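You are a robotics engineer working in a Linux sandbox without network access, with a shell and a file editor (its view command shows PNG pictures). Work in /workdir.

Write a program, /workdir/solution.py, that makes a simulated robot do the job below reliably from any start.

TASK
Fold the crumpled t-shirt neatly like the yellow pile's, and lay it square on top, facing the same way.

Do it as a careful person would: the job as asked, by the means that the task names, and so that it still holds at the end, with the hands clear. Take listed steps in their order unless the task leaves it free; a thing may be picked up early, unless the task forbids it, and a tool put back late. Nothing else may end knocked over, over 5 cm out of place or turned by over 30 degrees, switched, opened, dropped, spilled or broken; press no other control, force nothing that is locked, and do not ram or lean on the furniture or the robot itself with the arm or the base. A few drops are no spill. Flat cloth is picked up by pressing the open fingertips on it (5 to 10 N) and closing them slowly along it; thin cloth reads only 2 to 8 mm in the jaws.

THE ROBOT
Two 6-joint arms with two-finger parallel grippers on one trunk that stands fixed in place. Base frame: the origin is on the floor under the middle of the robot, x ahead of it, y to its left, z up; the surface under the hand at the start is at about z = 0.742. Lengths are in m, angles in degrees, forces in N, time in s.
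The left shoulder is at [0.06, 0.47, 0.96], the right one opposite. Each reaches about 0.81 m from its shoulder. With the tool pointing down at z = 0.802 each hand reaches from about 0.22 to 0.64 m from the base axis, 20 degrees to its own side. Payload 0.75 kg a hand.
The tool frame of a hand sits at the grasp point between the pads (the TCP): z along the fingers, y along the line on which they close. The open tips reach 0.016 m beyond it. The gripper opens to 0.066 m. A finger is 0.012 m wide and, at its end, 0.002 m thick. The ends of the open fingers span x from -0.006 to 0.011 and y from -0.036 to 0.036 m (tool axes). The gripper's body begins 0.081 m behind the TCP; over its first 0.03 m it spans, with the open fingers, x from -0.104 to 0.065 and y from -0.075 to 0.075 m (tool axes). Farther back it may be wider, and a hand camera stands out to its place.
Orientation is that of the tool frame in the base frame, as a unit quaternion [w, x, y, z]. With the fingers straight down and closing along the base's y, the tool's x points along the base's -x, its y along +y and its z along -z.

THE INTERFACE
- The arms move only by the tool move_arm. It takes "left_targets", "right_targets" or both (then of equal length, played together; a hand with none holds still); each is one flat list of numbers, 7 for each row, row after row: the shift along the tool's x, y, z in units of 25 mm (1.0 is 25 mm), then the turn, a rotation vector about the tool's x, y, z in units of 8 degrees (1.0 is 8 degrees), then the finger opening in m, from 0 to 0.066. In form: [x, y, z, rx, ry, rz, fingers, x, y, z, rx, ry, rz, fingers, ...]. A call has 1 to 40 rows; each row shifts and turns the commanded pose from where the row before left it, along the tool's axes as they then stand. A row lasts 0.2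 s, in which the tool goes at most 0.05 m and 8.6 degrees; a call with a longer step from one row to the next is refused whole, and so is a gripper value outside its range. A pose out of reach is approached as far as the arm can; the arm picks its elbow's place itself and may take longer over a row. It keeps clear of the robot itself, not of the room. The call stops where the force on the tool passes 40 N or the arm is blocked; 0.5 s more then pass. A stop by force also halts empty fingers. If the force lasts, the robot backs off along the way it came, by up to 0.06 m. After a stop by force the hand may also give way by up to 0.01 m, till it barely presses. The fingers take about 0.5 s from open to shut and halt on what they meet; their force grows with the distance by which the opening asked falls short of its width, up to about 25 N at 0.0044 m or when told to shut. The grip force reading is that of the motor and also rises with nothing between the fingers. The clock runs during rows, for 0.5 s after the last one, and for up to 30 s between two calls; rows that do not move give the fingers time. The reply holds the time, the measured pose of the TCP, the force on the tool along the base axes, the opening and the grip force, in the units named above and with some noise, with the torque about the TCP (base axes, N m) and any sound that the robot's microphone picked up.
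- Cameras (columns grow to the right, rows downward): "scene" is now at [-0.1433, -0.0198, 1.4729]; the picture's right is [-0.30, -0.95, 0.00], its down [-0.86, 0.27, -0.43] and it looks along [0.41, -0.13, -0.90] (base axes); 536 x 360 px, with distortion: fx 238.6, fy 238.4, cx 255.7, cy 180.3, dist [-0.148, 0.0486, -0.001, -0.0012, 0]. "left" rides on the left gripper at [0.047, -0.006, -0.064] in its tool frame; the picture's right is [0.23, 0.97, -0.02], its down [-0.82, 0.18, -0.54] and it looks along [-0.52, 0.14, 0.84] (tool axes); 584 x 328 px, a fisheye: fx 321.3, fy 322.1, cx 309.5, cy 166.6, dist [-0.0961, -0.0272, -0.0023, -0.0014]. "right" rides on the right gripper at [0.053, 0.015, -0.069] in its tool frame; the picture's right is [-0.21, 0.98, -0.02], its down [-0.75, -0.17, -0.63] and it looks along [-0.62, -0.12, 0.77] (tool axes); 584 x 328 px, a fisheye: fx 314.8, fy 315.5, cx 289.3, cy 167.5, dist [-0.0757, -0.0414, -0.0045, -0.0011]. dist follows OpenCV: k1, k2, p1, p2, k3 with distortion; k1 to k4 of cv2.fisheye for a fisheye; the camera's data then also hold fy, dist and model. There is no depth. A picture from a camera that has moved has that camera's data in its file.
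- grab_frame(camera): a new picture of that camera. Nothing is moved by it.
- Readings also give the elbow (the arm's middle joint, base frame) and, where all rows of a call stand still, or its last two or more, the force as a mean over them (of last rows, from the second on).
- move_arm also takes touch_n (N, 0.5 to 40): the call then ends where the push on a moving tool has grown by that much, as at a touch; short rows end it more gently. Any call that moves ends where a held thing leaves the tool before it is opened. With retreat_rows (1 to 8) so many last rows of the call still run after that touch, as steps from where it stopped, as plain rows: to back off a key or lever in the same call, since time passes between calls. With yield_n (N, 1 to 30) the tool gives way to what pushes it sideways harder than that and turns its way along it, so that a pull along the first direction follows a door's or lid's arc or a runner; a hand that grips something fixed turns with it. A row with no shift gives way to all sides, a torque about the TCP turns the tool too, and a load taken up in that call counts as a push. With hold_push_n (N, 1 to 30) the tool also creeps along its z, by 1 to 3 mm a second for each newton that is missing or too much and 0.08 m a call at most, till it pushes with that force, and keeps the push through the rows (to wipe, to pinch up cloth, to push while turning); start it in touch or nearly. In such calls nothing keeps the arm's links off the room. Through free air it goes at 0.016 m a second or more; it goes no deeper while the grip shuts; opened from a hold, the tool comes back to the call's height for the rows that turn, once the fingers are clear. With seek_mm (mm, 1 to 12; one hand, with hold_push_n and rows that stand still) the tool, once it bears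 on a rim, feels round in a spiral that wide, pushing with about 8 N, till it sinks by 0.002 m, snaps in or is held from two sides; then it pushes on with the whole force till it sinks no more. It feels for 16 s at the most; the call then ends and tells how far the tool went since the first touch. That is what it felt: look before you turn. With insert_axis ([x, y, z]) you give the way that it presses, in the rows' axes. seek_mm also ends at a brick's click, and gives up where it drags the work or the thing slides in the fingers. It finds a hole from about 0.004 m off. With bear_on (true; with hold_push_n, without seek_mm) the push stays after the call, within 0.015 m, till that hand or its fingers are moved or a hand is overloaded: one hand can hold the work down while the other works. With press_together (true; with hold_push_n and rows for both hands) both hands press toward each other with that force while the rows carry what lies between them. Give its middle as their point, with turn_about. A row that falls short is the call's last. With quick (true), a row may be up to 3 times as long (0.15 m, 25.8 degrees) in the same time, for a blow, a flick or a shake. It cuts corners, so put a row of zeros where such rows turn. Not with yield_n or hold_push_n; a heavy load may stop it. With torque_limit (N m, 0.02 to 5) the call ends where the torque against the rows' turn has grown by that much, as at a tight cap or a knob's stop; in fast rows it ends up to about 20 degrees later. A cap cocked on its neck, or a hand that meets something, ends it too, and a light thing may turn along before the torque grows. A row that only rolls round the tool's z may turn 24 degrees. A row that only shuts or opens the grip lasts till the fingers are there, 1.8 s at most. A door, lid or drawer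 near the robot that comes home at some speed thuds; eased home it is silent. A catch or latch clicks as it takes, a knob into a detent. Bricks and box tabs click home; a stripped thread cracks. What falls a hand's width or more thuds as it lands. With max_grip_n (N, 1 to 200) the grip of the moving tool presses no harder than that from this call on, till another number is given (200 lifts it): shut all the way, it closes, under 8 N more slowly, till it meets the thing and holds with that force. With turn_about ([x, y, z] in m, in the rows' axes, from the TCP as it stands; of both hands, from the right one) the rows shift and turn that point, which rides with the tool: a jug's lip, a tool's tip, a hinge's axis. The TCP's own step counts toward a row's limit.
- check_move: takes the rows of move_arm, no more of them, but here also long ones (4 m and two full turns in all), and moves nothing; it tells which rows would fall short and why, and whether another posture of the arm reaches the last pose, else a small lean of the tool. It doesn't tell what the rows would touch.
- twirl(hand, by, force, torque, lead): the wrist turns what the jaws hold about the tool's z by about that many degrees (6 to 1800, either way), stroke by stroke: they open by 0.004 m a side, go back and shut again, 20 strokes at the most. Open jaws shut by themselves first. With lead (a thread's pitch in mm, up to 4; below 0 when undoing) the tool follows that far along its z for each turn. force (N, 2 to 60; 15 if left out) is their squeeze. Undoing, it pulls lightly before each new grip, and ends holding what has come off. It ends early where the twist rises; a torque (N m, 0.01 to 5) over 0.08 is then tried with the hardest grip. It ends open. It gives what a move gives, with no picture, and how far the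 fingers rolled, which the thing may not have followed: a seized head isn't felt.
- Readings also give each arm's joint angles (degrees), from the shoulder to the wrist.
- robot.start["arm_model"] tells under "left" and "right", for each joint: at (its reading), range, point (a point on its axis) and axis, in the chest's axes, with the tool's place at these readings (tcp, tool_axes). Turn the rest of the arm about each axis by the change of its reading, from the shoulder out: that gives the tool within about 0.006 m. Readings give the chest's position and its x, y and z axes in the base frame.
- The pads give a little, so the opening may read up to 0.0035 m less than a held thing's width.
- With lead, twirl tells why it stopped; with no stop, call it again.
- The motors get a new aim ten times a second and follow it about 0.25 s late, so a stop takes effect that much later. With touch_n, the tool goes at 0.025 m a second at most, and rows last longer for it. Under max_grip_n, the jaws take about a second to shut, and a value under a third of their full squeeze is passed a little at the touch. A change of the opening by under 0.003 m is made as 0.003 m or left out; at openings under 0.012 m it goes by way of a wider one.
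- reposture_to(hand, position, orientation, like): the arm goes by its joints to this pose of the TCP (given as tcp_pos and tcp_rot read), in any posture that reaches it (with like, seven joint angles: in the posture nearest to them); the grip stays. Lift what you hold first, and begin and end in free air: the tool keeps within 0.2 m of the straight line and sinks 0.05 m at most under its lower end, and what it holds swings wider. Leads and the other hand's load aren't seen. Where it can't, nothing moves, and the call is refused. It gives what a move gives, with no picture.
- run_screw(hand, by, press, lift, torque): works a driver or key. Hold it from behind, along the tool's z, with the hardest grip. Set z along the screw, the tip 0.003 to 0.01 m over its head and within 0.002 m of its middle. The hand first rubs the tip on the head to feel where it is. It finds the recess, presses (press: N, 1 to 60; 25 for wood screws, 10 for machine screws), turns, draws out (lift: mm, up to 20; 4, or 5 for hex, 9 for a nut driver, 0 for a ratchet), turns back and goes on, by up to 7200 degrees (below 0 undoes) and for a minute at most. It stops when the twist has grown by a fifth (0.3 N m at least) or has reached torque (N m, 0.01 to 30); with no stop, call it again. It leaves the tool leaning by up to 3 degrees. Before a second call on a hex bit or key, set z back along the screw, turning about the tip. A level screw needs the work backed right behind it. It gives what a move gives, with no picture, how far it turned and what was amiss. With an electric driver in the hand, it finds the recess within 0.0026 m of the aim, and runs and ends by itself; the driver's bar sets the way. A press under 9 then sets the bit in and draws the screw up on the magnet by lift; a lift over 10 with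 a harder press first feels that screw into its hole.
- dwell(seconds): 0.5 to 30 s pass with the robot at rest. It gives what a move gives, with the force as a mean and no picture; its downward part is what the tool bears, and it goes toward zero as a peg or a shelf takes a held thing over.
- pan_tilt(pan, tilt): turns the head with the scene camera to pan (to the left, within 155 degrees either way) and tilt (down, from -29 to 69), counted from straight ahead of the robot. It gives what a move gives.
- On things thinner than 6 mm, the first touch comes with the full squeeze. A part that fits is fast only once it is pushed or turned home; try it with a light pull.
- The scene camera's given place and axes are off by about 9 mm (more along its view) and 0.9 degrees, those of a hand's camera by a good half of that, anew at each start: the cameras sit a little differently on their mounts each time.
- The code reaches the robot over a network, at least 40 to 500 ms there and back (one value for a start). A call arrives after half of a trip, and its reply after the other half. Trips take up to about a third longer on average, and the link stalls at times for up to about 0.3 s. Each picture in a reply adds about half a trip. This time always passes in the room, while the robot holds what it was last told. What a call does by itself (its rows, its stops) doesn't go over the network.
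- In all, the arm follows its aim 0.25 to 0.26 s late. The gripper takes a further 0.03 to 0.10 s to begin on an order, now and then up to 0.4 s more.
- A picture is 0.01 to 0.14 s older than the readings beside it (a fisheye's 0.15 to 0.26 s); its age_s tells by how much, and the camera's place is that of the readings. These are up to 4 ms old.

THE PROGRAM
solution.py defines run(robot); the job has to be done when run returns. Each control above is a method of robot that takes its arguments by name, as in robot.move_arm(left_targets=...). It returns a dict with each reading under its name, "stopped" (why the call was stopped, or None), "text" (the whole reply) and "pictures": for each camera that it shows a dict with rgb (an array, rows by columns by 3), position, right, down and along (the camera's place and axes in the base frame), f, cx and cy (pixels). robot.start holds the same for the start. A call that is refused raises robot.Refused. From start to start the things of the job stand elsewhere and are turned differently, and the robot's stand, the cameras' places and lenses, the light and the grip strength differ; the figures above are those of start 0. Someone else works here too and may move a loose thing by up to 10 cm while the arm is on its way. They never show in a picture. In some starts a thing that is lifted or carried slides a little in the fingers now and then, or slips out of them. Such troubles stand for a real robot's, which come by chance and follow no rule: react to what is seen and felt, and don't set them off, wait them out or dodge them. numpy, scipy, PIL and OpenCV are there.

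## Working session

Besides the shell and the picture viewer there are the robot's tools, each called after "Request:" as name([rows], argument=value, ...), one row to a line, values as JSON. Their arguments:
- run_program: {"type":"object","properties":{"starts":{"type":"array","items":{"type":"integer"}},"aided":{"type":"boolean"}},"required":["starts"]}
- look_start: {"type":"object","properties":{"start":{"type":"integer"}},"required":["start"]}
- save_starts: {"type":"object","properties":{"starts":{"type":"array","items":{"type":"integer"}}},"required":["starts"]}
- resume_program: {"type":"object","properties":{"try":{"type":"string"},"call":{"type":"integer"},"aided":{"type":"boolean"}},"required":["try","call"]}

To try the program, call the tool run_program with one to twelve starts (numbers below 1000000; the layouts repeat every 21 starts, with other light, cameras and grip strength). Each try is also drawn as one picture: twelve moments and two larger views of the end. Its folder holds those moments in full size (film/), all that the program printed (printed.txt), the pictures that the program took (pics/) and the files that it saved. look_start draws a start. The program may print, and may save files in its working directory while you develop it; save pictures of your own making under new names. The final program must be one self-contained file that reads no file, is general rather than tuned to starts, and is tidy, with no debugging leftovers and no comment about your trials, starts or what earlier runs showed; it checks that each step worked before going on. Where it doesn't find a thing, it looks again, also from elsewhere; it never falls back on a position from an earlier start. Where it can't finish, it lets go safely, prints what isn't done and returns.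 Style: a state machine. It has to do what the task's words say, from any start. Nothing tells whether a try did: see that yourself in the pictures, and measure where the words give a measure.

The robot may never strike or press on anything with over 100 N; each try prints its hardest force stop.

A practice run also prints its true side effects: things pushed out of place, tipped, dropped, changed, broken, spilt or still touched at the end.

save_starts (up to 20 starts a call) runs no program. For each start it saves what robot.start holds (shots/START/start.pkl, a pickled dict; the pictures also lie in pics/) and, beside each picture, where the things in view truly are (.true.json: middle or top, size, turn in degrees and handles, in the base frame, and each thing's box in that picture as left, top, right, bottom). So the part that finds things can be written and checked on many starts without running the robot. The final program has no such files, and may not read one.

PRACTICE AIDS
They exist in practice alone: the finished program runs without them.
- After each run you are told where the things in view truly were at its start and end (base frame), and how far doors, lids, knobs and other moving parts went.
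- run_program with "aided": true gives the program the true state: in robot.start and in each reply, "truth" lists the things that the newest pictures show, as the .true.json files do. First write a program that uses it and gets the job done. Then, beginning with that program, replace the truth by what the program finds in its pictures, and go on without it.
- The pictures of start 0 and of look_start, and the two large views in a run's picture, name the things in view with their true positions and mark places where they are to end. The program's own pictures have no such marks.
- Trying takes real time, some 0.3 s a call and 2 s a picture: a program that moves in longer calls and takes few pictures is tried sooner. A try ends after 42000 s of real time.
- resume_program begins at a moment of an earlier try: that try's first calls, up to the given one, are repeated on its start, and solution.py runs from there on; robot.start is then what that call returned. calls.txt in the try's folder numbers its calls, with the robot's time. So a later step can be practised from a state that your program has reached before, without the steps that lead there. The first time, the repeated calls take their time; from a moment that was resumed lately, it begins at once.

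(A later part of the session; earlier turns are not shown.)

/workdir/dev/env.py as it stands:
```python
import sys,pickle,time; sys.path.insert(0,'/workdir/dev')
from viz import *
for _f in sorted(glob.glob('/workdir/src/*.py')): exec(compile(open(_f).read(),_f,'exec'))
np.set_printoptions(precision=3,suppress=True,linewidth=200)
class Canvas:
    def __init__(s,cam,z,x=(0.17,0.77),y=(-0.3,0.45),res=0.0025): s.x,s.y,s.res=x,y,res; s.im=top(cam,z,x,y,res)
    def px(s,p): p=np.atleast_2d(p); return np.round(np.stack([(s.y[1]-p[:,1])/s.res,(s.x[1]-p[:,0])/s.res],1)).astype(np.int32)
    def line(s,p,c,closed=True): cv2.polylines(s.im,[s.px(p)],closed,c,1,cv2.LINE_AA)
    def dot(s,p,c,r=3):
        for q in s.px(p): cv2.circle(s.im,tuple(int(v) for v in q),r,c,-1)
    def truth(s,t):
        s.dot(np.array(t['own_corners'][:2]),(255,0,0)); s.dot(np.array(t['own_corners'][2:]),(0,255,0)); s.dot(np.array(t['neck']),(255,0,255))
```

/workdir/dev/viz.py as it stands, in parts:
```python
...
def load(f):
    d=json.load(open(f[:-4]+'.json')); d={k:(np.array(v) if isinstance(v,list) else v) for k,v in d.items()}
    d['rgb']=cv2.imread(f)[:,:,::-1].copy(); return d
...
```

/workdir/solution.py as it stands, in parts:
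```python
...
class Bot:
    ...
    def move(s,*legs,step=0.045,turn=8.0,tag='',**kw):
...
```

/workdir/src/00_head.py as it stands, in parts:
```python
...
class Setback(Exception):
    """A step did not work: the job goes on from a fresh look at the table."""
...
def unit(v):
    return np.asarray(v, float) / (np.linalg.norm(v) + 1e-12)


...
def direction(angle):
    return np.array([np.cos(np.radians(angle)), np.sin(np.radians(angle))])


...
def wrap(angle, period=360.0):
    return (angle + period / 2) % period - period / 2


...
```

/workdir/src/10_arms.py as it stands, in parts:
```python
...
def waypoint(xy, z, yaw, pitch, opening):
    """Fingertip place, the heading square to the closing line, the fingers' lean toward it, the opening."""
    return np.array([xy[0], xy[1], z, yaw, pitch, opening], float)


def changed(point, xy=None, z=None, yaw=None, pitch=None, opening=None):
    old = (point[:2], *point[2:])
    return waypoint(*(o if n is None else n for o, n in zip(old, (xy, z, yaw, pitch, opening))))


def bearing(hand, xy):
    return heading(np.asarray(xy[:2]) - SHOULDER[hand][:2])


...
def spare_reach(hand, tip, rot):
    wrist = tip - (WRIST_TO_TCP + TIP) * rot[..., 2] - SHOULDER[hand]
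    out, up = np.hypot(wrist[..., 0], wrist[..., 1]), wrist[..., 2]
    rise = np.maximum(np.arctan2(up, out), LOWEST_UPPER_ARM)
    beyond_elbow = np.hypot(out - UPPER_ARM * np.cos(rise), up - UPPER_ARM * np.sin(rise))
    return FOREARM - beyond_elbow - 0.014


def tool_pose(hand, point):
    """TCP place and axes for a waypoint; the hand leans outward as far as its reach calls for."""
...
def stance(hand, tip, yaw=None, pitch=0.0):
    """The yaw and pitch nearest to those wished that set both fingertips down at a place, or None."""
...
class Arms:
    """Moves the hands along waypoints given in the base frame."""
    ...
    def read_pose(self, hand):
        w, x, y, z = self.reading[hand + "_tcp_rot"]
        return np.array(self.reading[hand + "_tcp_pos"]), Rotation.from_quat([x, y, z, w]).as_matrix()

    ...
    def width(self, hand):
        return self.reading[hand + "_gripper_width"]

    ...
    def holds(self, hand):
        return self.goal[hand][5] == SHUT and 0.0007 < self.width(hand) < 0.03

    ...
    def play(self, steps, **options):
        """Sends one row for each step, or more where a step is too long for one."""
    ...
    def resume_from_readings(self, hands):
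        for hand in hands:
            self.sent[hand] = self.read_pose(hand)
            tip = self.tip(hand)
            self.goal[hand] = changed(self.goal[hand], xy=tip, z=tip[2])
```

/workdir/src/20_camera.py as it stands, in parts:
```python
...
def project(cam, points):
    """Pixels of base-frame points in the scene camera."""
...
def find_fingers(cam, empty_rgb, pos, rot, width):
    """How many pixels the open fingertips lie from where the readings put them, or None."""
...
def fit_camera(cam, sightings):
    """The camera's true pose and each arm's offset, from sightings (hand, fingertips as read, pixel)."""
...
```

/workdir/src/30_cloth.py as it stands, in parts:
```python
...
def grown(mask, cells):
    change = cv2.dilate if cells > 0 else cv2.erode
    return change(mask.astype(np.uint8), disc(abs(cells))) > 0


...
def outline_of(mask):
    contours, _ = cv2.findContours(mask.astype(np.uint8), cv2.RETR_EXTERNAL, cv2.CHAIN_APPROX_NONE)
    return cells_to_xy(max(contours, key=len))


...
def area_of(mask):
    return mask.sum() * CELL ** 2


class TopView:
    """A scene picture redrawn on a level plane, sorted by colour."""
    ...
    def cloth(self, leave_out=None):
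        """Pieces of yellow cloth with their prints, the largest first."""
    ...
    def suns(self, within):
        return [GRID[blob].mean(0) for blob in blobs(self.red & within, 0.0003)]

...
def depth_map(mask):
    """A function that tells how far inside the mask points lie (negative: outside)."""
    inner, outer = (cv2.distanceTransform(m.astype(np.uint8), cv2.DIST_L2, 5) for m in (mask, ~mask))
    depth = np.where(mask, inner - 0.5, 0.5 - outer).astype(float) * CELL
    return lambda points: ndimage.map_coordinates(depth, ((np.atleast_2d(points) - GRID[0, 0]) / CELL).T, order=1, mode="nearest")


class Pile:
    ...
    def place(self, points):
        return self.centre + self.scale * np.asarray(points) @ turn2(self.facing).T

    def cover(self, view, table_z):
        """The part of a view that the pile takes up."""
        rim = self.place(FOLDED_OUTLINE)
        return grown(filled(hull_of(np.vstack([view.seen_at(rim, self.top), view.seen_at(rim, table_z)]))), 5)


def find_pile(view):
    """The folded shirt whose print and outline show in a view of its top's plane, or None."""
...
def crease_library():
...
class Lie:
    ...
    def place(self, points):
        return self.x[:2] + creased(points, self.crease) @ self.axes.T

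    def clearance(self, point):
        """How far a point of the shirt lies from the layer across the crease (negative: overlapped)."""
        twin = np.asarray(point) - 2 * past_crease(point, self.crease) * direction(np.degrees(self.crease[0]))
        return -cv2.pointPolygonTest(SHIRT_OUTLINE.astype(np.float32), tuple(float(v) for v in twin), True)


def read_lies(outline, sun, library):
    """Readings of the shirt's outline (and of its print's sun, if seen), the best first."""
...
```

View /workdir/m1.png

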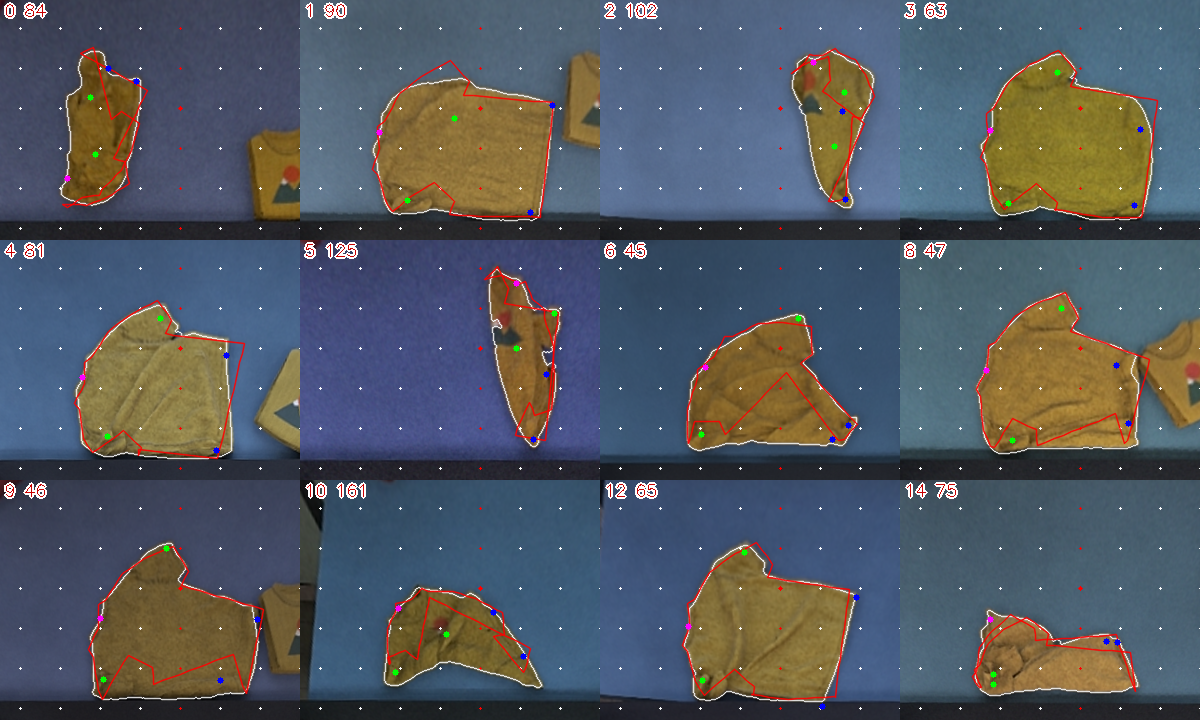

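```bash
cd /workdir && cat > src/40_bench.py <<'EOF'
# ---------------------------------------------------------------- looking, touching, pinching

ROUGH_TABLE_Z = 0.742
PARKED = {LEFT: waypoint((0.27, 0.52), 1.04, 0, 0, WIDE), RIGHT: waypoint((0.27, -0.60), 1.06, 0, 0, WIDE)}
SIGHTING_PLACES = [{LEFT: (0.30, 0.38), RIGHT: (0.32, -0.48)}, {LEFT: (0.55, 0.33), RIGHT: (0.30, -0.22)},
                   {LEFT: (0.42, 0.30), RIGHT: (0.35, -0.03)}, {LEFT: (0.45, 0.10), RIGHT: (0.52, -0.25)},
                   {LEFT: (0.29, 0.10), RIGHT: (0.58, -0.48)}]


class Bench:
    """The robot at the table: what it has measured there and its basic handling of cloth."""

    def __init__(self, robot):
        self.robot, self.arms = robot, Arms(robot)
        self.cam = self.pile = self.view = None
        self.table_z, self.pile_height = ROUGH_TABLE_Z, 0.04

    def picture(self):
        picture = self.robot.grab_frame(camera="scene")["pictures"]["scene"]
        return {**(self.cam or picture), "rgb": picture["rgb"]}

    def over(self, xy, height, yaw, pitch=0.0, opening=SHUT):
        return waypoint(xy, self.table_z + height, yaw, pitch, opening)

    def go(self, paths, **options):
        if not self.arms.move(paths, **options):
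            raise Setback(f"a move fell short ({self.arms.reading['stopped'] or 'out of reach'})")

    def park(self):
        goal = self.arms.goal
        away = [hand for hand in HANDS if np.linalg.norm(goal[hand][:3] - PARKED[hand][:3]) > 0.01]
        if away:
            self.go({hand: [changed(goal[hand], z=max(goal[hand][2], self.table_z + 0.12)),
                            changed(PARKED[hand], opening=goal[hand][5])] for hand in away}, speed=0.4, quick=True)

    def look(self):
        """Looks at the table with the hands out of the way. Returns the loose shirt's mask."""
        self.park()
        cam = self.picture()
        self.view = TopView(cam, self.table_z + 0.005)
        self.pile = find_pile(TopView(cam, self.table_z + self.pile_height)) or self.pile
        if self.pile is None:
            raise Setback("the pile is not in view")
        pieces = self.view.cloth(self.pile.cover(self.view, self.table_z))
        if not pieces:
            raise Setback("the loose shirt is not in view")
        return pieces[0]

    def calibrate(self):
        """Shows the fingertips to the scene camera at several places to find its true pose."""
        self.cam = None
        self.arms.offset = {hand: np.zeros(2) for hand in HANDS}
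        self.park()
        empty, sightings = self.picture(), []
        for places in SIGHTING_PLACES:
            self.go({hand: [self.over(xy, 0.115, 0, 0, WIDE)] for hand, xy in places.items()})
            cam = self.picture()
            for hand in HANDS:
                pos, rot = self.arms.read_pose(hand)
                shift = find_fingers(cam, empty["rgb"], pos, rot, self.arms.width(hand))
                if shift is not None:
                    sightings.append((hand, self.arms.tip(hand), project(cam, self.arms.tip(hand)) + shift))
        if min(sum(s[0] == hand for s in sightings) for hand in HANDS) < 3:
            raise Setback("the fingertips were not seen")
        cam, offset, misfit = fit_camera(empty, sightings)
        if misfit > 2:
            raise Setback("the fingertips' sightings don't agree")
        self.cam, self.arms.offset = cam, offset

    def touch(self, hand, xy, highest, lowest):
        """The height of what lies at a place, by two touches that agree."""
        pose = stance(hand, at(xy, self.table_z + lowest))
        if pose is None:
            raise Setback("a place to touch is out of reach")
        self.go({hand: [self.over(xy, highest + 0.06, *pose, 0.03), self.over(xy, highest, *pose, 0.03)]})
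        heights = [np.inf]
        for _ in range(8):
            if self.arms.move({hand: [self.over(xy, lowest, *pose, 0.03)]}, touch_n=4):
                break
            heights.append(self.arms.tip(hand)[2])
            if abs(heights[-1] - heights[-2]) < 0.0015:
                return heights[-1]
        raise Setback("nothing was felt where a surface should be")

    def pinch(self, grips, opening=0.035, height=0.0):
        """Pinches cloth; grips gives (place, yaw, pitch) by hand. With no height, the tips press on the table."""
        arms = self.arms

        def above(hand, lift, correction=(0, 0)):
            xy, yaw, pitch = grips[hand]
            return self.over(xy + correction, height + lift, yaw, pitch, opening)

        self.go({hand: [above(hand, 0.10)] for hand in grips}, speed=0.4, quick=True)
        self.go({hand: [above(hand, 0.025)] for hand in grips})
        lag = {hand: above(hand, 0.025)[:3] - arms.tip(hand) for hand in grips}
        skid = {hand: 0.003 * direction(bearing(hand, grips[hand][0])) for hand in grips}
        self.go({hand: [above(hand, 0.003 + lag[hand][2], lag[hand][:2] - skid[hand])] for hand in grips}, speed=0.08)
        still = {hand: arms.goal[hand] for hand in grips}
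        shut = {hand: changed(still[hand], opening=SHUT) for hand in grips}
        if height:
            arms.play([shut])
        else:
            arms.play([still, still, still, shut], hold_push_n=6)
        arms.resume_from_readings(list(grips))
        if not all(arms.holds(hand) for hand in grips):
            raise Setback("a pinch came up empty")

    def let_go(self, opening=0.04):
        """Opens the shut hands and draws them back along their fingers."""
        goal = self.arms.goal
        hands = [hand for hand in HANDS if goal[hand][5] == SHUT]
        if hands:
            clear = {hand: goal[hand][:3] - 0.06 * tool_pose(hand, goal[hand])[1][:, 2] for hand in hands}
            self.go({hand: [changed(goal[hand], opening=opening),
                            changed(goal[hand], xy=clear[hand], z=clear[hand][2], opening=opening)] for hand in hands})


EOF
cat > dev/wrap.py <<'EOF'


# ======== practice logging ========
import pickle as _pickle, time as _time, builtins as _bi
np.set_printoptions(precision=3, suppress=True, linewidth=200)
_EV = []
def print(*a, **k):
    with open('log.txt', 'a') as f: _bi.print(*a, file=f)
def note(kind, **k):
    _EV.append(dict(kind=kind, **k)); _pickle.dump(_EV, open('ev.pkl', 'wb'))
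class _Proxy:
    def __init__(s, r): s._r = r; s.n = 0; s.truth = None; s.t = r.start.get('t', 0); s.w0 = _time.time()
    def __getattr__(s, name):
        f = getattr(s._r, name)
        if name in ('start', 'Refused'): return f
        def g(**k):
            r = f(**k); s.n += 1; s.t = r.get('t', s.t)
            if name == 'grab_frame':
                s.truth = r.get('truth')
            if name == 'move_arm':
                hs = [h for h in HANDS if h + '_targets' in k]
                odd = [l for l in r['text'].split('\n') if not l.startswith(('left_', 'right_', 'chest', 'head', 't:', 'left joints', 'right joints', 'stops so far'))]
                print(f"  #{s.n} t={s.t} w={_time.time()-s.w0:.0f} rows={len(k[hs[0]+'_targets'])//7}", {a: b for a, b in k.items() if 'targets' not in a} or '', odd or '')
                for h in hs:
                    A = _ARMS[0]
                    print('      ', h[0], 'goal', A.goal[h][:5], 'err', np.round((np.array(r[h+'_tcp_pos']) - A.sent[h][0]) * 1e3), 'F', r[h+'_ft_force'], 'w', r[h+'_gripper_width'], r[h+'_grasp_force'])
            return {a: b for a, b in r.items() if a != 'truth'}
        return g
_ARMS = []
_ai = Arms.__init__
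def _ai2(s, r): _ai(s, r); _ARMS[:] = [s]
Arms.__init__ = _ai2
_bp = Bench.picture
def _bp2(s):
    c = _bp(s)
    if s.cam is not None:
        import sys
        who = '/'.join(sys._getframe(i).f_code.co_name for i in (2, 1))
        print(f'  picture {len(_EV)} call #{s.robot.n} {who}')
        note('pic', who=who, cam=c, zt=s.table_z, ph=s.pile_height, off=s.arms.offset, truth=s.robot.truth, n=s.robot.n, t=s.robot.t, goal=dict(s.arms.goal), sent=dict(s.arms.sent),
             pile=None if s.pile is None else (s.pile.centre, s.pile.facing, s.pile.scale, s.pile.top))
    return c
Bench.picture = _bp2
_pi = Bench.pinch
def _pi2(s, grips, *a, **k):
    print('  pinch', grips, a, k); note('pinch', grips=grips); return _pi(s, grips, *a, **k)
Bench.pinch = _pi2
_run = run
def run(robot):
    try: _run(_Proxy(robot))
    except Exception:
        import traceback; print(traceback.format_exc()); raise
EOF
cat > dev/e5.py <<'EOF'
def mirrored(point, side): return np.multiply(point, [1, side])

def tip_grip(mask, toward, inset=0.018):
    pts = GRID[mask]; end = pts[(pts @ toward).argmax()]
    near = pts[np.linalg.norm(pts - end, axis=1) < 0.05]
    return end + inset * unit(near.mean(0) - end)

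def corner_grip(mask, lie, point, outward, side, inset=0.02):
    p = lie.place(mirrored(point, side)); d = unit(p - lie.place(mirrored(np.array(point) - 0.005 * unit(outward), side)))
    return tip_grip(mask & (np.linalg.norm(GRID - p, axis=2) < 0.07), d, inset)

def edge_grip(mask, p, inset=0.015):
    rim = outline_of(grown(mask, -int(inset / CELL)))
    return rim[np.linalg.norm(rim - p, axis=1).argmin()]

def run(robot):
    b = Bench(robot); arms = b.arms; lib = crease_library()
    var = VARIANTS[int(round(robot.start['pictures']['scene']['f'] * 10))]
    print('VARIANT', var)
    robot.pan_tilt(pan=-5, tilt=50)
    b.calibrate(); mask = b.look()
    b.table_z = b.touch(LEFT, np.array([0.4, 0.36]), 0.025, -0.025)
    b.pile_height = b.touch(RIGHT, b.pile.place([0.02, 0]), 0.075, 0.005) - b.table_z
    print('TABLE', b.table_z, b.pile_height)
    def grip(h, xy, z=0):
        s = stance(h, at(xy, b.table_z + z)); return s and (xy, *s)
    def trail(h, xy, height=0):
        b.pinch({h: grip(h, xy, height)}, 0.05 if height else 0.035, height)
        g = arms.goal[h]
        a, e = ((0.36, -0.13, 0.52), (0.38, 0.40)) if h == LEFT else ((0.3, 0.18, 0.42), (0.48, -0.06))
        b.go({h: [changed(g, z=g[2] + 0.1), b.over(a[:2], a[2], bearing(h, a)), b.over(e, 0.03, bearing(h, a))]})
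        b.let_go()
    def spread(grips, length, rise, hang, fling):
        b.pinch(grips)
        y0 = np.clip(b.pile.place(FOLDED_OUTLINE)[:, 1].max() + 0.075, -0.17, -0.02)
        def both(*pts): return {LEFT: [b.over((x - rise * k, y0 + length), h + rise * (1 - k), -40) for x, h, k in pts], RIGHT: [b.over((x, y0), h, 45) for x, h, k in pts]}
        up = both((0.38 if fling else 0.6, hang + 0.04, 0))
        b.go({h: [changed(arms.goal[h], z=b.table_z + 0.12), up[h][0]] for h in HANDS})
        b.picture()
        if fling:
            P = both((0.44, hang + 0.04, 0), (0.58, hang + 0.04, 0), (0.70, hang + 0.02, 0), (0.70, hang - 0.10, 0.2), (0.64, hang - 0.21, 0.5), (0.57, 0.11, 0.7), (0.51, 0.09, 0.8), (0.46, 0.07, 0.9), (0.41, 0.055, 1), (0.37, 0.04, 1), (0.34, 0.025, 1), (0.32, 0.012, 1))
            arms.play([{h: P[h][i] for h in HANDS} for i in range(len(P[LEFT]))], quick=True)
        else:
            b.go(both((0.71, hang + 0.02, 0)))
            b.go(both((0.69, hang - 0.02, 0), (0.56, hang * 0.62, 0), (0.42, 0.09, 0.3), (0.32, 0.012, 1)), smooth=True)
        b.let_go()
    trails = sides = 0
    for it in range(8):
      try:
        mask = b.look(); su = b.view.suns(mask); area = area_of(mask)
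        if sides == 3 or it == 7: break
        lie = read_lies(outline_of(mask), su[0] if su else None, lib)[0] if area > 0.062 else None
        print('LOOK', it, round(area, 3), lie and round(lie.cost))
        opts = []; tops = []
        if lie and lie.cost < 140:
            for side in (1, -1):
                for name in (var[0], 'shoulder', 'cuff'):
                    pt = CUFF if name == 'cuff' else SHOULDER_SEAM
                    if lie.clearance(mirrored(pt, side)) < (0.02 if area < 0.11 else -0.03) or abs(depth_map(mask)(lie.place(mirrored(pt, side)))[0]) > 0.025: continue
                    L = grip(LEFT, corner_grip(mask, lie, CUFF, (-0.3, 1), side) if name == 'cuff' else edge_grip(mask, lie.place(mirrored(pt, side))))
                    if not L: continue
                    tops.append(L)
                    if lie.clearance(mirrored(HEM, side)) < -0.035 or abs(depth_map(mask)(lie.place(mirrored(HEM, side)))[0]) > 0.035: continue
                    R = grip(RIGHT, corner_grip(mask, lie, HEM, (-1, 1), side))
                    if R and L[0][1] - R[0][1] > 0.1: opts.append((0.3 * (name != var[0]) + (L[0][0] + R[0][0]) * (-1 if su else 1), name, {LEFT: L, RIGHT: R}))
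        if opts:
            _, name, grips = min(opts, key=lambda o: o[0]); print('ACTION side', name)
            spread(grips, *((0.28, 0.07) if name == 'cuff' else (0.335, 0.0)), 0.36, var[1]); sides += 1; trails = 0
        elif trails >= 2:
            print('ACTION diag')
            g = {LEFT: grip(LEFT, tip_grip(mask, [0, 1])), RIGHT: grip(RIGHT, tip_grip(mask, [0, -1]))}
            spread(g, np.linalg.norm(g[LEFT][0] - g[RIGHT][0]), 0, 0.28, False); trails = 0
        elif tops:
            print('ACTION trail top'); trail(LEFT, tops[0][0]); trails = 2
        elif trails == 1:
            print('ACTION trail tip'); pts = GRID[mask]; far = pts[np.linalg.norm(pts - last, axis=1).argmax()]
            trail(LEFT, tip_grip(mask, unit(far - last))); trails = 2
        else:
            print('ACTION trail heap'); eye = b.cam['position']; c = GRID[mask].mean(0); c = c + (eye[:2] - c) * 0.03 / 0.75
            h = LEFT if grip(LEFT, c, 0.03) else RIGHT
            trail(h, c, 0.032 if area < 0.05 else 0); trails = 1; last = np.array((0.38, 0.40) if h == LEFT else (0.48, -0.06))
      except Setback as e:
        print('SETBACK', e); b.let_go()
EOF
cat > dev/build.sh <<'EOF'
#!/bin/bash
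# build.sh [experiment.py ...] : src + experiment + logging wrapper
cd /workdir; cat src/*.py "$@" dev/wrap.py > solution.py; python3 -m py_compile solution.py
EOF
chmod +x dev/build.sh
cat > dev/mkvar.py <<'EOF'
import sys,pickle
starts=eval(sys.argv[1]); V=eval(sys.argv[2])
d={int(round(pickle.load(open(f'/workdir/shots/{s}/start.pkl','rb'))['pictures']['scene']['f']*10)):V[i%len(V)] for i,s in enumerate(starts)}
assert len(d)==len(starts)
open('/workdir/dev/var.py','w').write(f'VARIANTS = {d!r}\n')
EOF
python3 dev/mkvar.py "[0,1,2,3,4,5,7,8,11,12,13,19]" "[('cuff',0),('cuff',1),('shoulder',0),('shoulder',1)]"; dev/build.sh dev/var.py dev/e5.py
cat > dev/t8.py <<'EOF'
from env import *
for h,p in [(LEFT,(0.36,-0.13,1.26,-63)),(RIGHT,(0.3,0.18,1.16,70)),(RIGHT,(0.71,-0.05,1.12,45)),(RIGHT,(0.71,-0.17,1.12,45)),(LEFT,(0.71,0.11,1.19,-40)),(LEFT,(0.71,0.165,1.12,-40)),(RIGHT,(0.64,-0.05,0.89,45)),(LEFT,(0.45,-0.1,0.75,-55))]:
    w=np.array([*p,0,0]); pos,rot=tool_pose(h,w); print(h,p,np.degrees(np.arccos(-rot[2,2])).round(),spare_reach(h,w[:3],rot).round(3))
print(stance(LEFT,np.array([.556,.056,.74])),stance(LEFT,np.array([.613,-.014,.74])),stance(RIGHT,np.array([.58,-.09,.74])),stance(RIGHT,np.array([.58,-.09,.74]),90))
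EOF
python3 dev/t8.py
```

```text
left (0.36, -0.13, 1.26, -63) 72.0 0.0
right (0.3, 0.18, 1.16, 70) 60.0 0.0
right (0.71, -0.05, 1.12, 45) 82.0 0.0
right (0.71, -0.17, 1.12, 45) 60.0 0.0
left (0.71, 0.11, 1.19, -40) 81.0 0.0
left (0.71, 0.165, 1.12, -40) 61.0 0.0
right (0.64, -0.05, 0.89, 45) 38.0 0.0
left (0.45, -0.1, 0.75, -55) 33.0 0.0
(np.float64(-39.85098985366973), np.float64(20.0)) None (np.float64(36.15818543980832), np.float64(20.0)) (np.float64(65.0), np.float64(22.0))
```

Request:
run_program(starts=[0,1,2,3,4,5,7,8,11,12,13,19], aided=true)

```text
start 0: the program ran to its end; ended at 180 s after 85 calls; force stops 0; side effects: none; picture: runs/007_start0/film.png
truly, at the start (base frame, m): yellow souvenir t-shirt middle [0.412, 0.068, 0.77], its own corners (two of the hem, then the upper outer ends) [[0.347, 0.073, 0.744], [0.392, -0.007, 0.744], [0.427, -0.027, 0.743], [0.352, 0.14, 0.743]], the middle of its top edge [0.514, 0.068, 0.744], 20% lying open; folded yellow t-shirt middle [0.323, -0.268, 0.773], turned -83.0 degrees; folded yellow t-shirt middle [0.335, -0.26, 0.752], turned -86.0 degrees
truly, at the end (base frame, m): yellow souvenir t-shirt middle [0.382, 0.315, 0.77], its own corners (two of the hem, then the upper outer ends) [[0.347, 0.26, 0.745], [0.364, 0.256, 0.746], [0.419, 0.271, 0.757], [0.379, 0.253, 0.762]], the middle of its top edge [0.282, 0.25, 0.744], 18% lying open; folded yellow t-shirt middle [0.321, -0.269, 0.773], turned -84.0 degrees

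start 1: the program ran to its end; ended at 154 s after 80 calls; force stops 0; side effects: none; picture: runs/007_start1/film.png
truly, at the start (base frame, m): yellow souvenir t-shirt middle [0.494, 0.022, 0.767], its own corners (two of the hem, then the upper outer ends) [[0.432, 0.045, 0.741], [0.454, -0.044, 0.741], [0.482, -0.074, 0.74], [0.456, 0.108, 0.74]], the middle of its top edge [0.592, -0.006, 0.741], 20% lying open; folded yellow t-shirt middle [0.505, -0.301, 0.77], turned -95.0 degrees; folded yellow t-shirt middle [0.515, -0.304, 0.749], turned -98.0 degrees
truly, at the end (base frame, m): yellow souvenir t-shirt middle [0.446, 0.076, 0.747], its own corners (two of the hem, then the upper outer ends) [[0.322, -0.139, 0.745], [0.585, -0.127, 0.741], [0.507, 0.177, 0.74], [0.416, 0.174, 0.75]], the middle of its top edge [0.401, 0.26, 0.742], 74% lying open

start 2: the program crashed; ended at 52 s after 31 calls; force stops 0; side effects: none; picture: runs/007_start2/film.png
truly, at the start (base frame, m): yellow souvenir t-shirt middle [0.459, -0.115, 0.768], its own corners (two of the hem, then the upper outer ends) [[0.394, -0.113, 0.741], [0.443, -0.19, 0.741], [0.479, -0.209, 0.741], [0.396, -0.045, 0.741]], the middle of its top edge [0.561, -0.11, 0.741], 20% lying open; folded yellow t-shirt middle [0.445, -0.505, 0.771], turned -88.0 degrees; folded yellow t-shirt middle [0.458, -0.496, 0.75], turned -90.0 degrees
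truly, at the end (base frame, m): yellow souvenir t-shirt middle [0.344, 0.281, 0.759], its own corners (two of the hem, then the upper outer ends) [[0.391, 0.24, 0.767], [0.4, 0.308, 0.774], [0.312, 0.164, 0.778], [0.206, 0.152, 0.74]], the middle of its top edge [0.412, 0.2, 0.741], 30% lying open; folded yellow t-shirt middle [0.444, -0.504, 0.771], turned -88.0 degrees; folded yellow t-shirt middle [0.456, -0.496, 0.75], turned -90.0 degrees
Traceback (most recent call last):
  File "solution.py", line 796, in run
    try: _run(_Proxy(robot))
         ~~~~^^^^^^^^^^^^^^^
  File "solution.py", line 740, in run
    trail(LEFT, tip_grip(mask, unit(far - last))); trails = 2
    ~~~~~^^^^^^^^^^^^^^^^^^^^^^^^^^^^^^^^^^^^^^^^
  File "solution.py", line 691, in trail
    b.pinch({h: grip(h, xy, height)}, 0.05 if height else 0.035, height)
    ~~~~~~~^^^^^^^^^^^^^^^^^^^^^^^^^^^^^^^^^^^^^^^^^^^^^^^^^^^^^^^^^^^^^
  File "solution.py", line 792, in _pi2
    print('  pinch', grips, a, k); note('pinch', grips=grips); return _pi(s, grips, *a, **k)
                                                                      ~~~^^^^^^^^^^^^^^^^^^^
  File "solution.py", line 638, in pinch
    self.go({hand: [above(hand, 0.10)] for hand in grips}, speed=0.4, quick=True)
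                    ~~~~~^^^^^^^^^^^^
  File "solution.py", line 635, in above
    xy, yaw, pitch = grips[hand]
    ^^^^^^^^^^^^^^
TypeError: cannot unpack non-iterable NoneType object

start 3: the program crashed; ended at 51 s after 31 calls; force stops 0; side effects: none; picture: runs/007_start3/film.png
truly, at the start (base frame, m): yellow souvenir t-shirt middle [0.492, -0.047, 0.765], its own corners (two of the hem, then the upper outer ends) [[0.428, -0.035, 0.739], [0.464, -0.119, 0.739], [0.496, -0.144, 0.738], [0.441, 0.031, 0.738]], the middle of its top edge [0.593, -0.059, 0.739], 21% lying open
truly, at the end (base frame, m): yellow souvenir t-shirt middle [0.343, 0.273, 0.754], its own corners (two of the hem, then the upper outer ends) [[0.354, 0.229, 0.77], [0.407, 0.31, 0.747], [0.253, 0.18, 0.754], [0.236, 0.12, 0.745]], the middle of its top edge [0.388, 0.162, 0.742], 31% lying open; folded yellow t-shirt middle [0.541, -0.427, 0.768], turned -88.0 degrees
Traceback (most recent call last):
  File "solution.py", line 796, in run
    try: _run(_Proxy(robot))
         ~~~~^^^^^^^^^^^^^^^
  File "solution.py", line 740, in run
    trail(LEFT, tip_grip(mask, unit(far - last))); trails = 2
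    ~~~~~^^^^^^^^^^^^^^^^^^^^^^^^^^^^^^^^^^^^^^^^
  File "solution.py", line 691, in trail
    b.pinch({h: grip(h, xy, height)}, 0.05 if height else 0.035, height)
    ~~~~~~~^^^^^^^^^^^^^^^^^^^^^^^^^^^^^^^^^^^^^^^^^^^^^^^^^^^^^^^^^^^^^
  File "solution.py", line 792, in _pi2
    print('  pinch', grips, a, k); note('pinch', grips=grips); return _pi(s, grips, *a, **k)
                                                                      ~~~^^^^^^^^^^^^^^^^^^^
  File "solution.py", line 638, in pinch
    self.go({hand: [above(hand, 0.10)] for hand in grips}, speed=0.4, quick=True)
                    ~~~~~^^^^^^^^^^^^
  File "solution.py", line 635, in above
    xy, yaw, pitch = grips[hand]
    ^^^^^^^^^^^^^^
TypeError: cannot unpack non-iterable NoneType object

start 4: the program ran to its end; ended at 171 s after 83 calls; force stops 0; side effects: none; picture: runs/007_start4/film.png
truly, at the start (base frame, m): yellow souvenir t-shirt middle [0.408, -0.011, 0.765], its own corners (two of the hem, then the upper outer ends) [[0.357, 0.03, 0.739], [0.35, -0.061, 0.739], [0.367, -0.098, 0.738], [0.4, 0.082, 0.738]], the middle of its top edge [0.493, -0.068, 0.739], 20% lying open; folded yellow t-shirt middle [0.351, -0.306, 0.768], turned -118.0 degrees; folded yellow t-shirt middle [0.359, -0.303, 0.747], turned -121.0 degrees
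truly, at the end (base frame, m): yellow souvenir t-shirt middle [0.437, 0.091, 0.742], its own corners (two of the hem, then the upper outer ends) [[0.312, -0.115, 0.754], [0.571, -0.142, 0.75], [0.667, 0.185, 0.745], [0.397, 0.193, 0.75]], the middle of its top edge [0.436, 0.285, 0.739], 84% lying open; folded yellow t-shirt middle [0.349, -0.307, 0.768], turned -119.0 degrees

start 5: the program crashed; ended at 58 s after 31 calls; force stops 1, the hardest at 40 N; side effects: none; picture: runs/007_start5/film.png
truly, at the start (base frame, m): yellow souvenir t-shirt middle [0.392, -0.124, 0.76], its own corners (two of the hem, then the upper outer ends) [[0.342, -0.082, 0.734], [0.333, -0.174, 0.734], [0.35, -0.211, 0.733], [0.385, -0.031, 0.733]], the middle of its top edge [0.476, -0.182, 0.734], 21% lying open; folded yellow t-shirt middle [0.386, -0.427, 0.763], turned -93.0 degrees; folded yellow t-shirt middle [0.396, -0.427, 0.742], turned -96.0 degrees
truly, at the end (base frame, m): yellow souvenir t-shirt middle [0.356, 0.274, 0.749], its own corners (two of the hem, then the upper outer ends) [[0.338, 0.252, 0.764], [0.35, 0.306, 0.752], [0.461, 0.163, 0.741], [0.219, 0.125, 0.739]], the middle of its top edge [0.393, 0.21, 0.734], 36% lying open; folded yellow t-shirt middle [0.386, -0.427, 0.763], turned -93.0 degrees; folded yellow t-shirt middle [0.396, -0.427, 0.742], turned -96.0 degrees
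Traceback (most recent call last):
  File "solution.py", line 796, in run
    try: _run(_Proxy(robot))
         ~~~~^^^^^^^^^^^^^^^
  File "solution.py", line 740, in run
    trail(LEFT, tip_grip(mask, unit(far - last))); trails = 2
    ~~~~~^^^^^^^^^^^^^^^^^^^^^^^^^^^^^^^^^^^^^^^^
  File "solution.py", line 691, in trail
    b.pinch({h: grip(h, xy, height)}, 0.05 if height else 0.035, height)
    ~~~~~~~^^^^^^^^^^^^^^^^^^^^^^^^^^^^^^^^^^^^^^^^^^^^^^^^^^^^^^^^^^^^^
  File "solution.py", line 792, in _pi2
    print('  pinch', grips, a, k); note('pinch', grips=grips); return _pi(s, grips, *a, **k)
                                                                      ~~~^^^^^^^^^^^^^^^^^^^
  File "solution.py", line 638, in pinch
    self.go({hand: [above(hand, 0.10)] for hand in grips}, speed=0.4, quick=True)
                    ~~~~~^^^^^^^^^^^^
  File "solution.py", line 635, in above
    xy, yaw, pitch = grips[hand]
    ^^^^^^^^^^^^^^
TypeError: cannot unpack non-iterable NoneType object

start 7: the program ran to its end; ended at 161 s after 87 calls; force stops 0; side effects: none; picture: runs/007_start7/film.png
truly, at the start (base frame, m): yellow souvenir t-shirt middle [0.469, 0.124, 0.776], its own corners (two of the hem, then the upper outer ends) [[0.408, 0.147, 0.749], [0.429, 0.057, 0.749], [0.457, 0.028, 0.749], [0.432, 0.209, 0.749]], the middle of its top edge [0.567, 0.095, 0.749], 20% lying open
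truly, at the end (base frame, m): yellow souvenir t-shirt middle [0.444, 0.08, 0.757], its own corners (two of the hem, then the upper outer ends) [[0.327, -0.15, 0.753], [0.582, -0.127, 0.755], [0.606, 0.177, 0.751], [0.429, 0.182, 0.779]], the middle of its top edge [0.412, 0.267, 0.749], 75% lying open

start 8: the program ran to its end; ended at 159 s after 80 calls; force stops 0; side effects: none; picture: runs/007_start8/film.png
truly, at the start (base frame, m): yellow souvenir t-shirt middle [0.403, 0.071, 0.76], its own corners (two of the hem, then the upper outer ends) [[0.339, 0.062, 0.734], [0.4, -0.006, 0.734], [0.439, -0.019, 0.733], [0.33, 0.129, 0.733]], the middle of its top edge [0.503, 0.092, 0.734], 20% lying open; folded yellow t-shirt middle [0.424, -0.266, 0.763], turned -56.0 degrees; folded yellow t-shirt middle [0.429, -0.261, 0.742], turned -59.0 degrees
truly, at the end (base frame, m): yellow souvenir t-shirt middle [0.342, 0.177, 0.743], its own corners (two of the hem, then the upper outer ends) [[0.325, -0.06, 0.734], [0.395, 0.154, 0.734], [0.401, 0.418, 0.741], [0.272, -0.012, 0.746]], the middle of its top edge [0.387, 0.194, 0.753], 41% lying open

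start 11: the program ran to its end; ended at 171 s after 88 calls; force stops 0; side effects: none; picture: runs/007_start11/film.png
truly, at the start (base frame, m): yellow souvenir t-shirt middle [0.437, -0.104, 0.776], its own corners (two of the hem, then the upper outer ends) [[0.372, -0.097, 0.75], [0.414, -0.178, 0.75], [0.449, -0.2, 0.749], [0.38, -0.03, 0.749]], the middle of its top edge [0.538, -0.108, 0.75], 21% lying open; folded yellow t-shirt middle [0.47, -0.344, 0.779], turned -95.0 degrees; folded yellow t-shirt middle [0.48, -0.346, 0.758], turned -98.0 degrees
truly, at the end (base frame, m): yellow souvenir t-shirt middle [0.445, 0.041, 0.753], its own corners (two of the hem, then the upper outer ends) [[0.317, -0.173, 0.758], [0.513, -0.163, 0.75], [0.629, 0.115, 0.749], [0.411, 0.136, 0.754]], the middle of its top edge [0.434, 0.234, 0.75], 81% lying open; folded yellow t-shirt middle [0.468, -0.344, 0.779], turned -95.0 degrees

start 12: the program ran to its end; ended at 181 s after 88 calls; force stops 0; side effects: none; picture: runs/007_start12/film.png
truly, at the start (base frame, m): yellow souvenir t-shirt middle [0.426, -0.182, 0.767], its own corners (two of the hem, then the upper outer ends) [[0.369, -0.15, 0.741], [0.377, -0.242, 0.741], [0.4, -0.275, 0.74], [0.402, -0.092, 0.74]], the middle of its top edge [0.518, -0.225, 0.741], 20% lying open; folded yellow t-shirt middle [0.4, -0.508, 0.771], turned -92.0 degrees; folded yellow t-shirt middle [0.412, -0.503, 0.749], turned -94.0 degrees
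truly, at the end (base frame, m): yellow souvenir t-shirt middle [0.459, 0.026, 0.745], its own corners (two of the hem, then the upper outer ends) [[0.602, -0.195, 0.752], [0.296, -0.186, 0.744], [0.407, 0.138, 0.74], [0.561, 0.103, 0.744]], the middle of its top edge [0.438, 0.216, 0.741], 80% lying open; folded yellow t-shirt middle [0.399, -0.508, 0.771], turned -92.0 degrees; folded yellow t-shirt middle [0.412, -0.503, 0.749], turned -94.0 degrees

start 13: the program crashed; ended at 47 s after 31 calls; force stops 0; side effects: none; picture: runs/007_start13/film.png
truly, at the start (base frame, m): yellow souvenir t-shirt middle [0.305, 0.049, 0.759], its own corners (two of the hem, then the upper outer ends) [[0.244, 0.071, 0.733], [0.266, -0.018, 0.733], [0.295, -0.047, 0.733], [0.267, 0.134, 0.733]], the middle of its top edge [0.404, 0.022, 0.733], 20% lying open; folded yellow t-shirt middle [0.463, -0.258, 0.763], turned -100.0 degrees; folded yellow t-shirt middle [0.473, -0.259, 0.741], turned -102.0 degrees
truly, at the end (base frame, m): yellow souvenir t-shirt middle [0.346, 0.269, 0.75], its own corners (two of the hem, then the upper outer ends) [[0.319, 0.25, 0.772], [0.357, 0.31, 0.77], [0.412, 0.15, 0.754], [0.195, 0.131, 0.739]], the middle of its top edge [0.433, 0.178, 0.733], 35% lying open
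Traceback (most recent call last):
  File "solution.py", line 796, in run
    try: _run(_Proxy(robot))
         ~~~~^^^^^^^^^^^^^^^
  File "solution.py", line 740, in run
    trail(LEFT, tip_grip(mask, unit(far - last))); trails = 2
    ~~~~~^^^^^^^^^^^^^^^^^^^^^^^^^^^^^^^^^^^^^^^^
  File "solution.py", line 691, in trail
    b.pinch({h: grip(h, xy, height)}, 0.05 if height else 0.035, height)
    ~~~~~~~^^^^^^^^^^^^^^^^^^^^^^^^^^^^^^^^^^^^^^^^^^^^^^^^^^^^^^^^^^^^^
  File "solution.py", line 792, in _pi2
    print('  pinch', grips, a, k); note('pinch', grips=grips); return _pi(s, grips, *a, **k)
                                                                      ~~~^^^^^^^^^^^^^^^^^^^
  File "solution.py", line 638, in pinch
    self.go({hand: [above(hand, 0.10)] for hand in grips}, speed=0.4, quick=True)
                    ~~~~~^^^^^^^^^^^^
  File "solution.py", line 635, in above
    xy, yaw, pitch = grips[hand]
    ^^^^^^^^^^^^^^
TypeError: cannot unpack non-iterable NoneType object

start 19: the program crashed; ended at 51 s after 31 calls; force stops 0; side effects: none; picture: runs/007_start19/film.png
truly, at the start (base frame, m): yellow souvenir t-shirt middle [0.427, -0.122, 0.771], its own corners (two of the hem, then the upper outer ends) [[0.37, -0.088, 0.745], [0.376, -0.18, 0.745], [0.398, -0.214, 0.744], [0.405, -0.031, 0.744]], the middle of its top edge [0.518, -0.167, 0.745], 21% lying open; folded yellow t-shirt middle [0.304, -0.479, 0.774], turned -103.0 degrees; folded yellow t-shirt middle [0.314, -0.483, 0.753], turned -106.0 degrees
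truly, at the end (base frame, m): yellow souvenir t-shirt middle [0.347, 0.264, 0.759], its own corners (two of the hem, then the upper outer ends) [[0.308, 0.239, 0.762], [0.362, 0.3, 0.776], [0.362, 0.146, 0.763], [0.241, 0.117, 0.749]], the middle of its top edge [0.4, 0.171, 0.745], 29% lying open; folded yellow t-shirt middle [0.304, -0.479, 0.774], turned -103.0 degrees; folded yellow t-shirt middle [0.314, -0.483, 0.753], turned -106.0 degrees
Traceback (most recent call last):
  File "solution.py", line 796, in run
    try: _run(_Proxy(robot))
         ~~~~^^^^^^^^^^^^^^^
  File "solution.py", line 740, in run
    trail(LEFT, tip_grip(mask, unit(far - last))); trails = 2
    ~~~~~^^^^^^^^^^^^^^^^^^^^^^^^^^^^^^^^^^^^^^^^
  File "solution.py", line 691, in trail
    b.pinch({h: grip(h, xy, height)}, 0.05 if height else 0.035, height)
    ~~~~~~~^^^^^^^^^^^^^^^^^^^^^^^^^^^^^^^^^^^^^^^^^^^^^^^^^^^^^^^^^^^^^
  File "solution.py", line 792, in _pi2
    print('  pinch', grips, a, k); note('pinch', grips=grips); return _pi(s, grips, *a, **k)
                                                                      ~~~^^^^^^^^^^^^^^^^^^^
  File "solution.py", line 638, in pinch
    self.go({hand: [above(hand, 0.10)] for hand in grips}, speed=0.4, quick=True)
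                    ~~~~~^^^^^^^^^^^^
  File "solution.py", line 635, in above
    xy, yaw, pitch = grips[hand]
    ^^^^^^^^^^^^^^
TypeError: cannot unpack non-iterable NoneType object
```

```bash
cd /workdir && ls && ls runs | tail -30 && wc -l src/* dev/*
```

```text
__pycache__
dev
m1.png
m2.png
pics
runs
shots
solution.py
src
start0
005_start0
005_start1
005_start10
005_start12
005_start14
005_start2
005_start3
005_start4
005_start5
005_start6
005_start8
005_start9
006_start14
006_start15
006_start19
006_start6
006_start7
006_start9
007_start0
007_start1
007_start11
007_start12
007_start13
007_start19
007_start2
007_start3
007_start4
007_start5
007_start7
007_start8
    46 src/00_head.py
   167 src/10_arms.py
    72 src/20_camera.py
   260 src/30_cloth.py
   117 src/40_bench.py
     3 dev/build.sh
    61 dev/cal_fit.py
    33 dev/cal_model.py
    18 dev/cal_view.py
   212 dev/caldata.pkl
    64 dev/cams005.pkl
    26 dev/e1.py
    32 dev/e2.py
    43 dev/e3.py
    25 dev/e4.py
    83 dev/e5.py
    12 dev/env.py
    93 dev/lib0.py
     5 dev/mkvar.py
    30 dev/t5.py
    12 dev/t6.py
     9 dev/t7.py
     4 dev/t8.py
     1 dev/var.py
    31 dev/viz.py
    52 dev/wrap.py
  1511 total
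```

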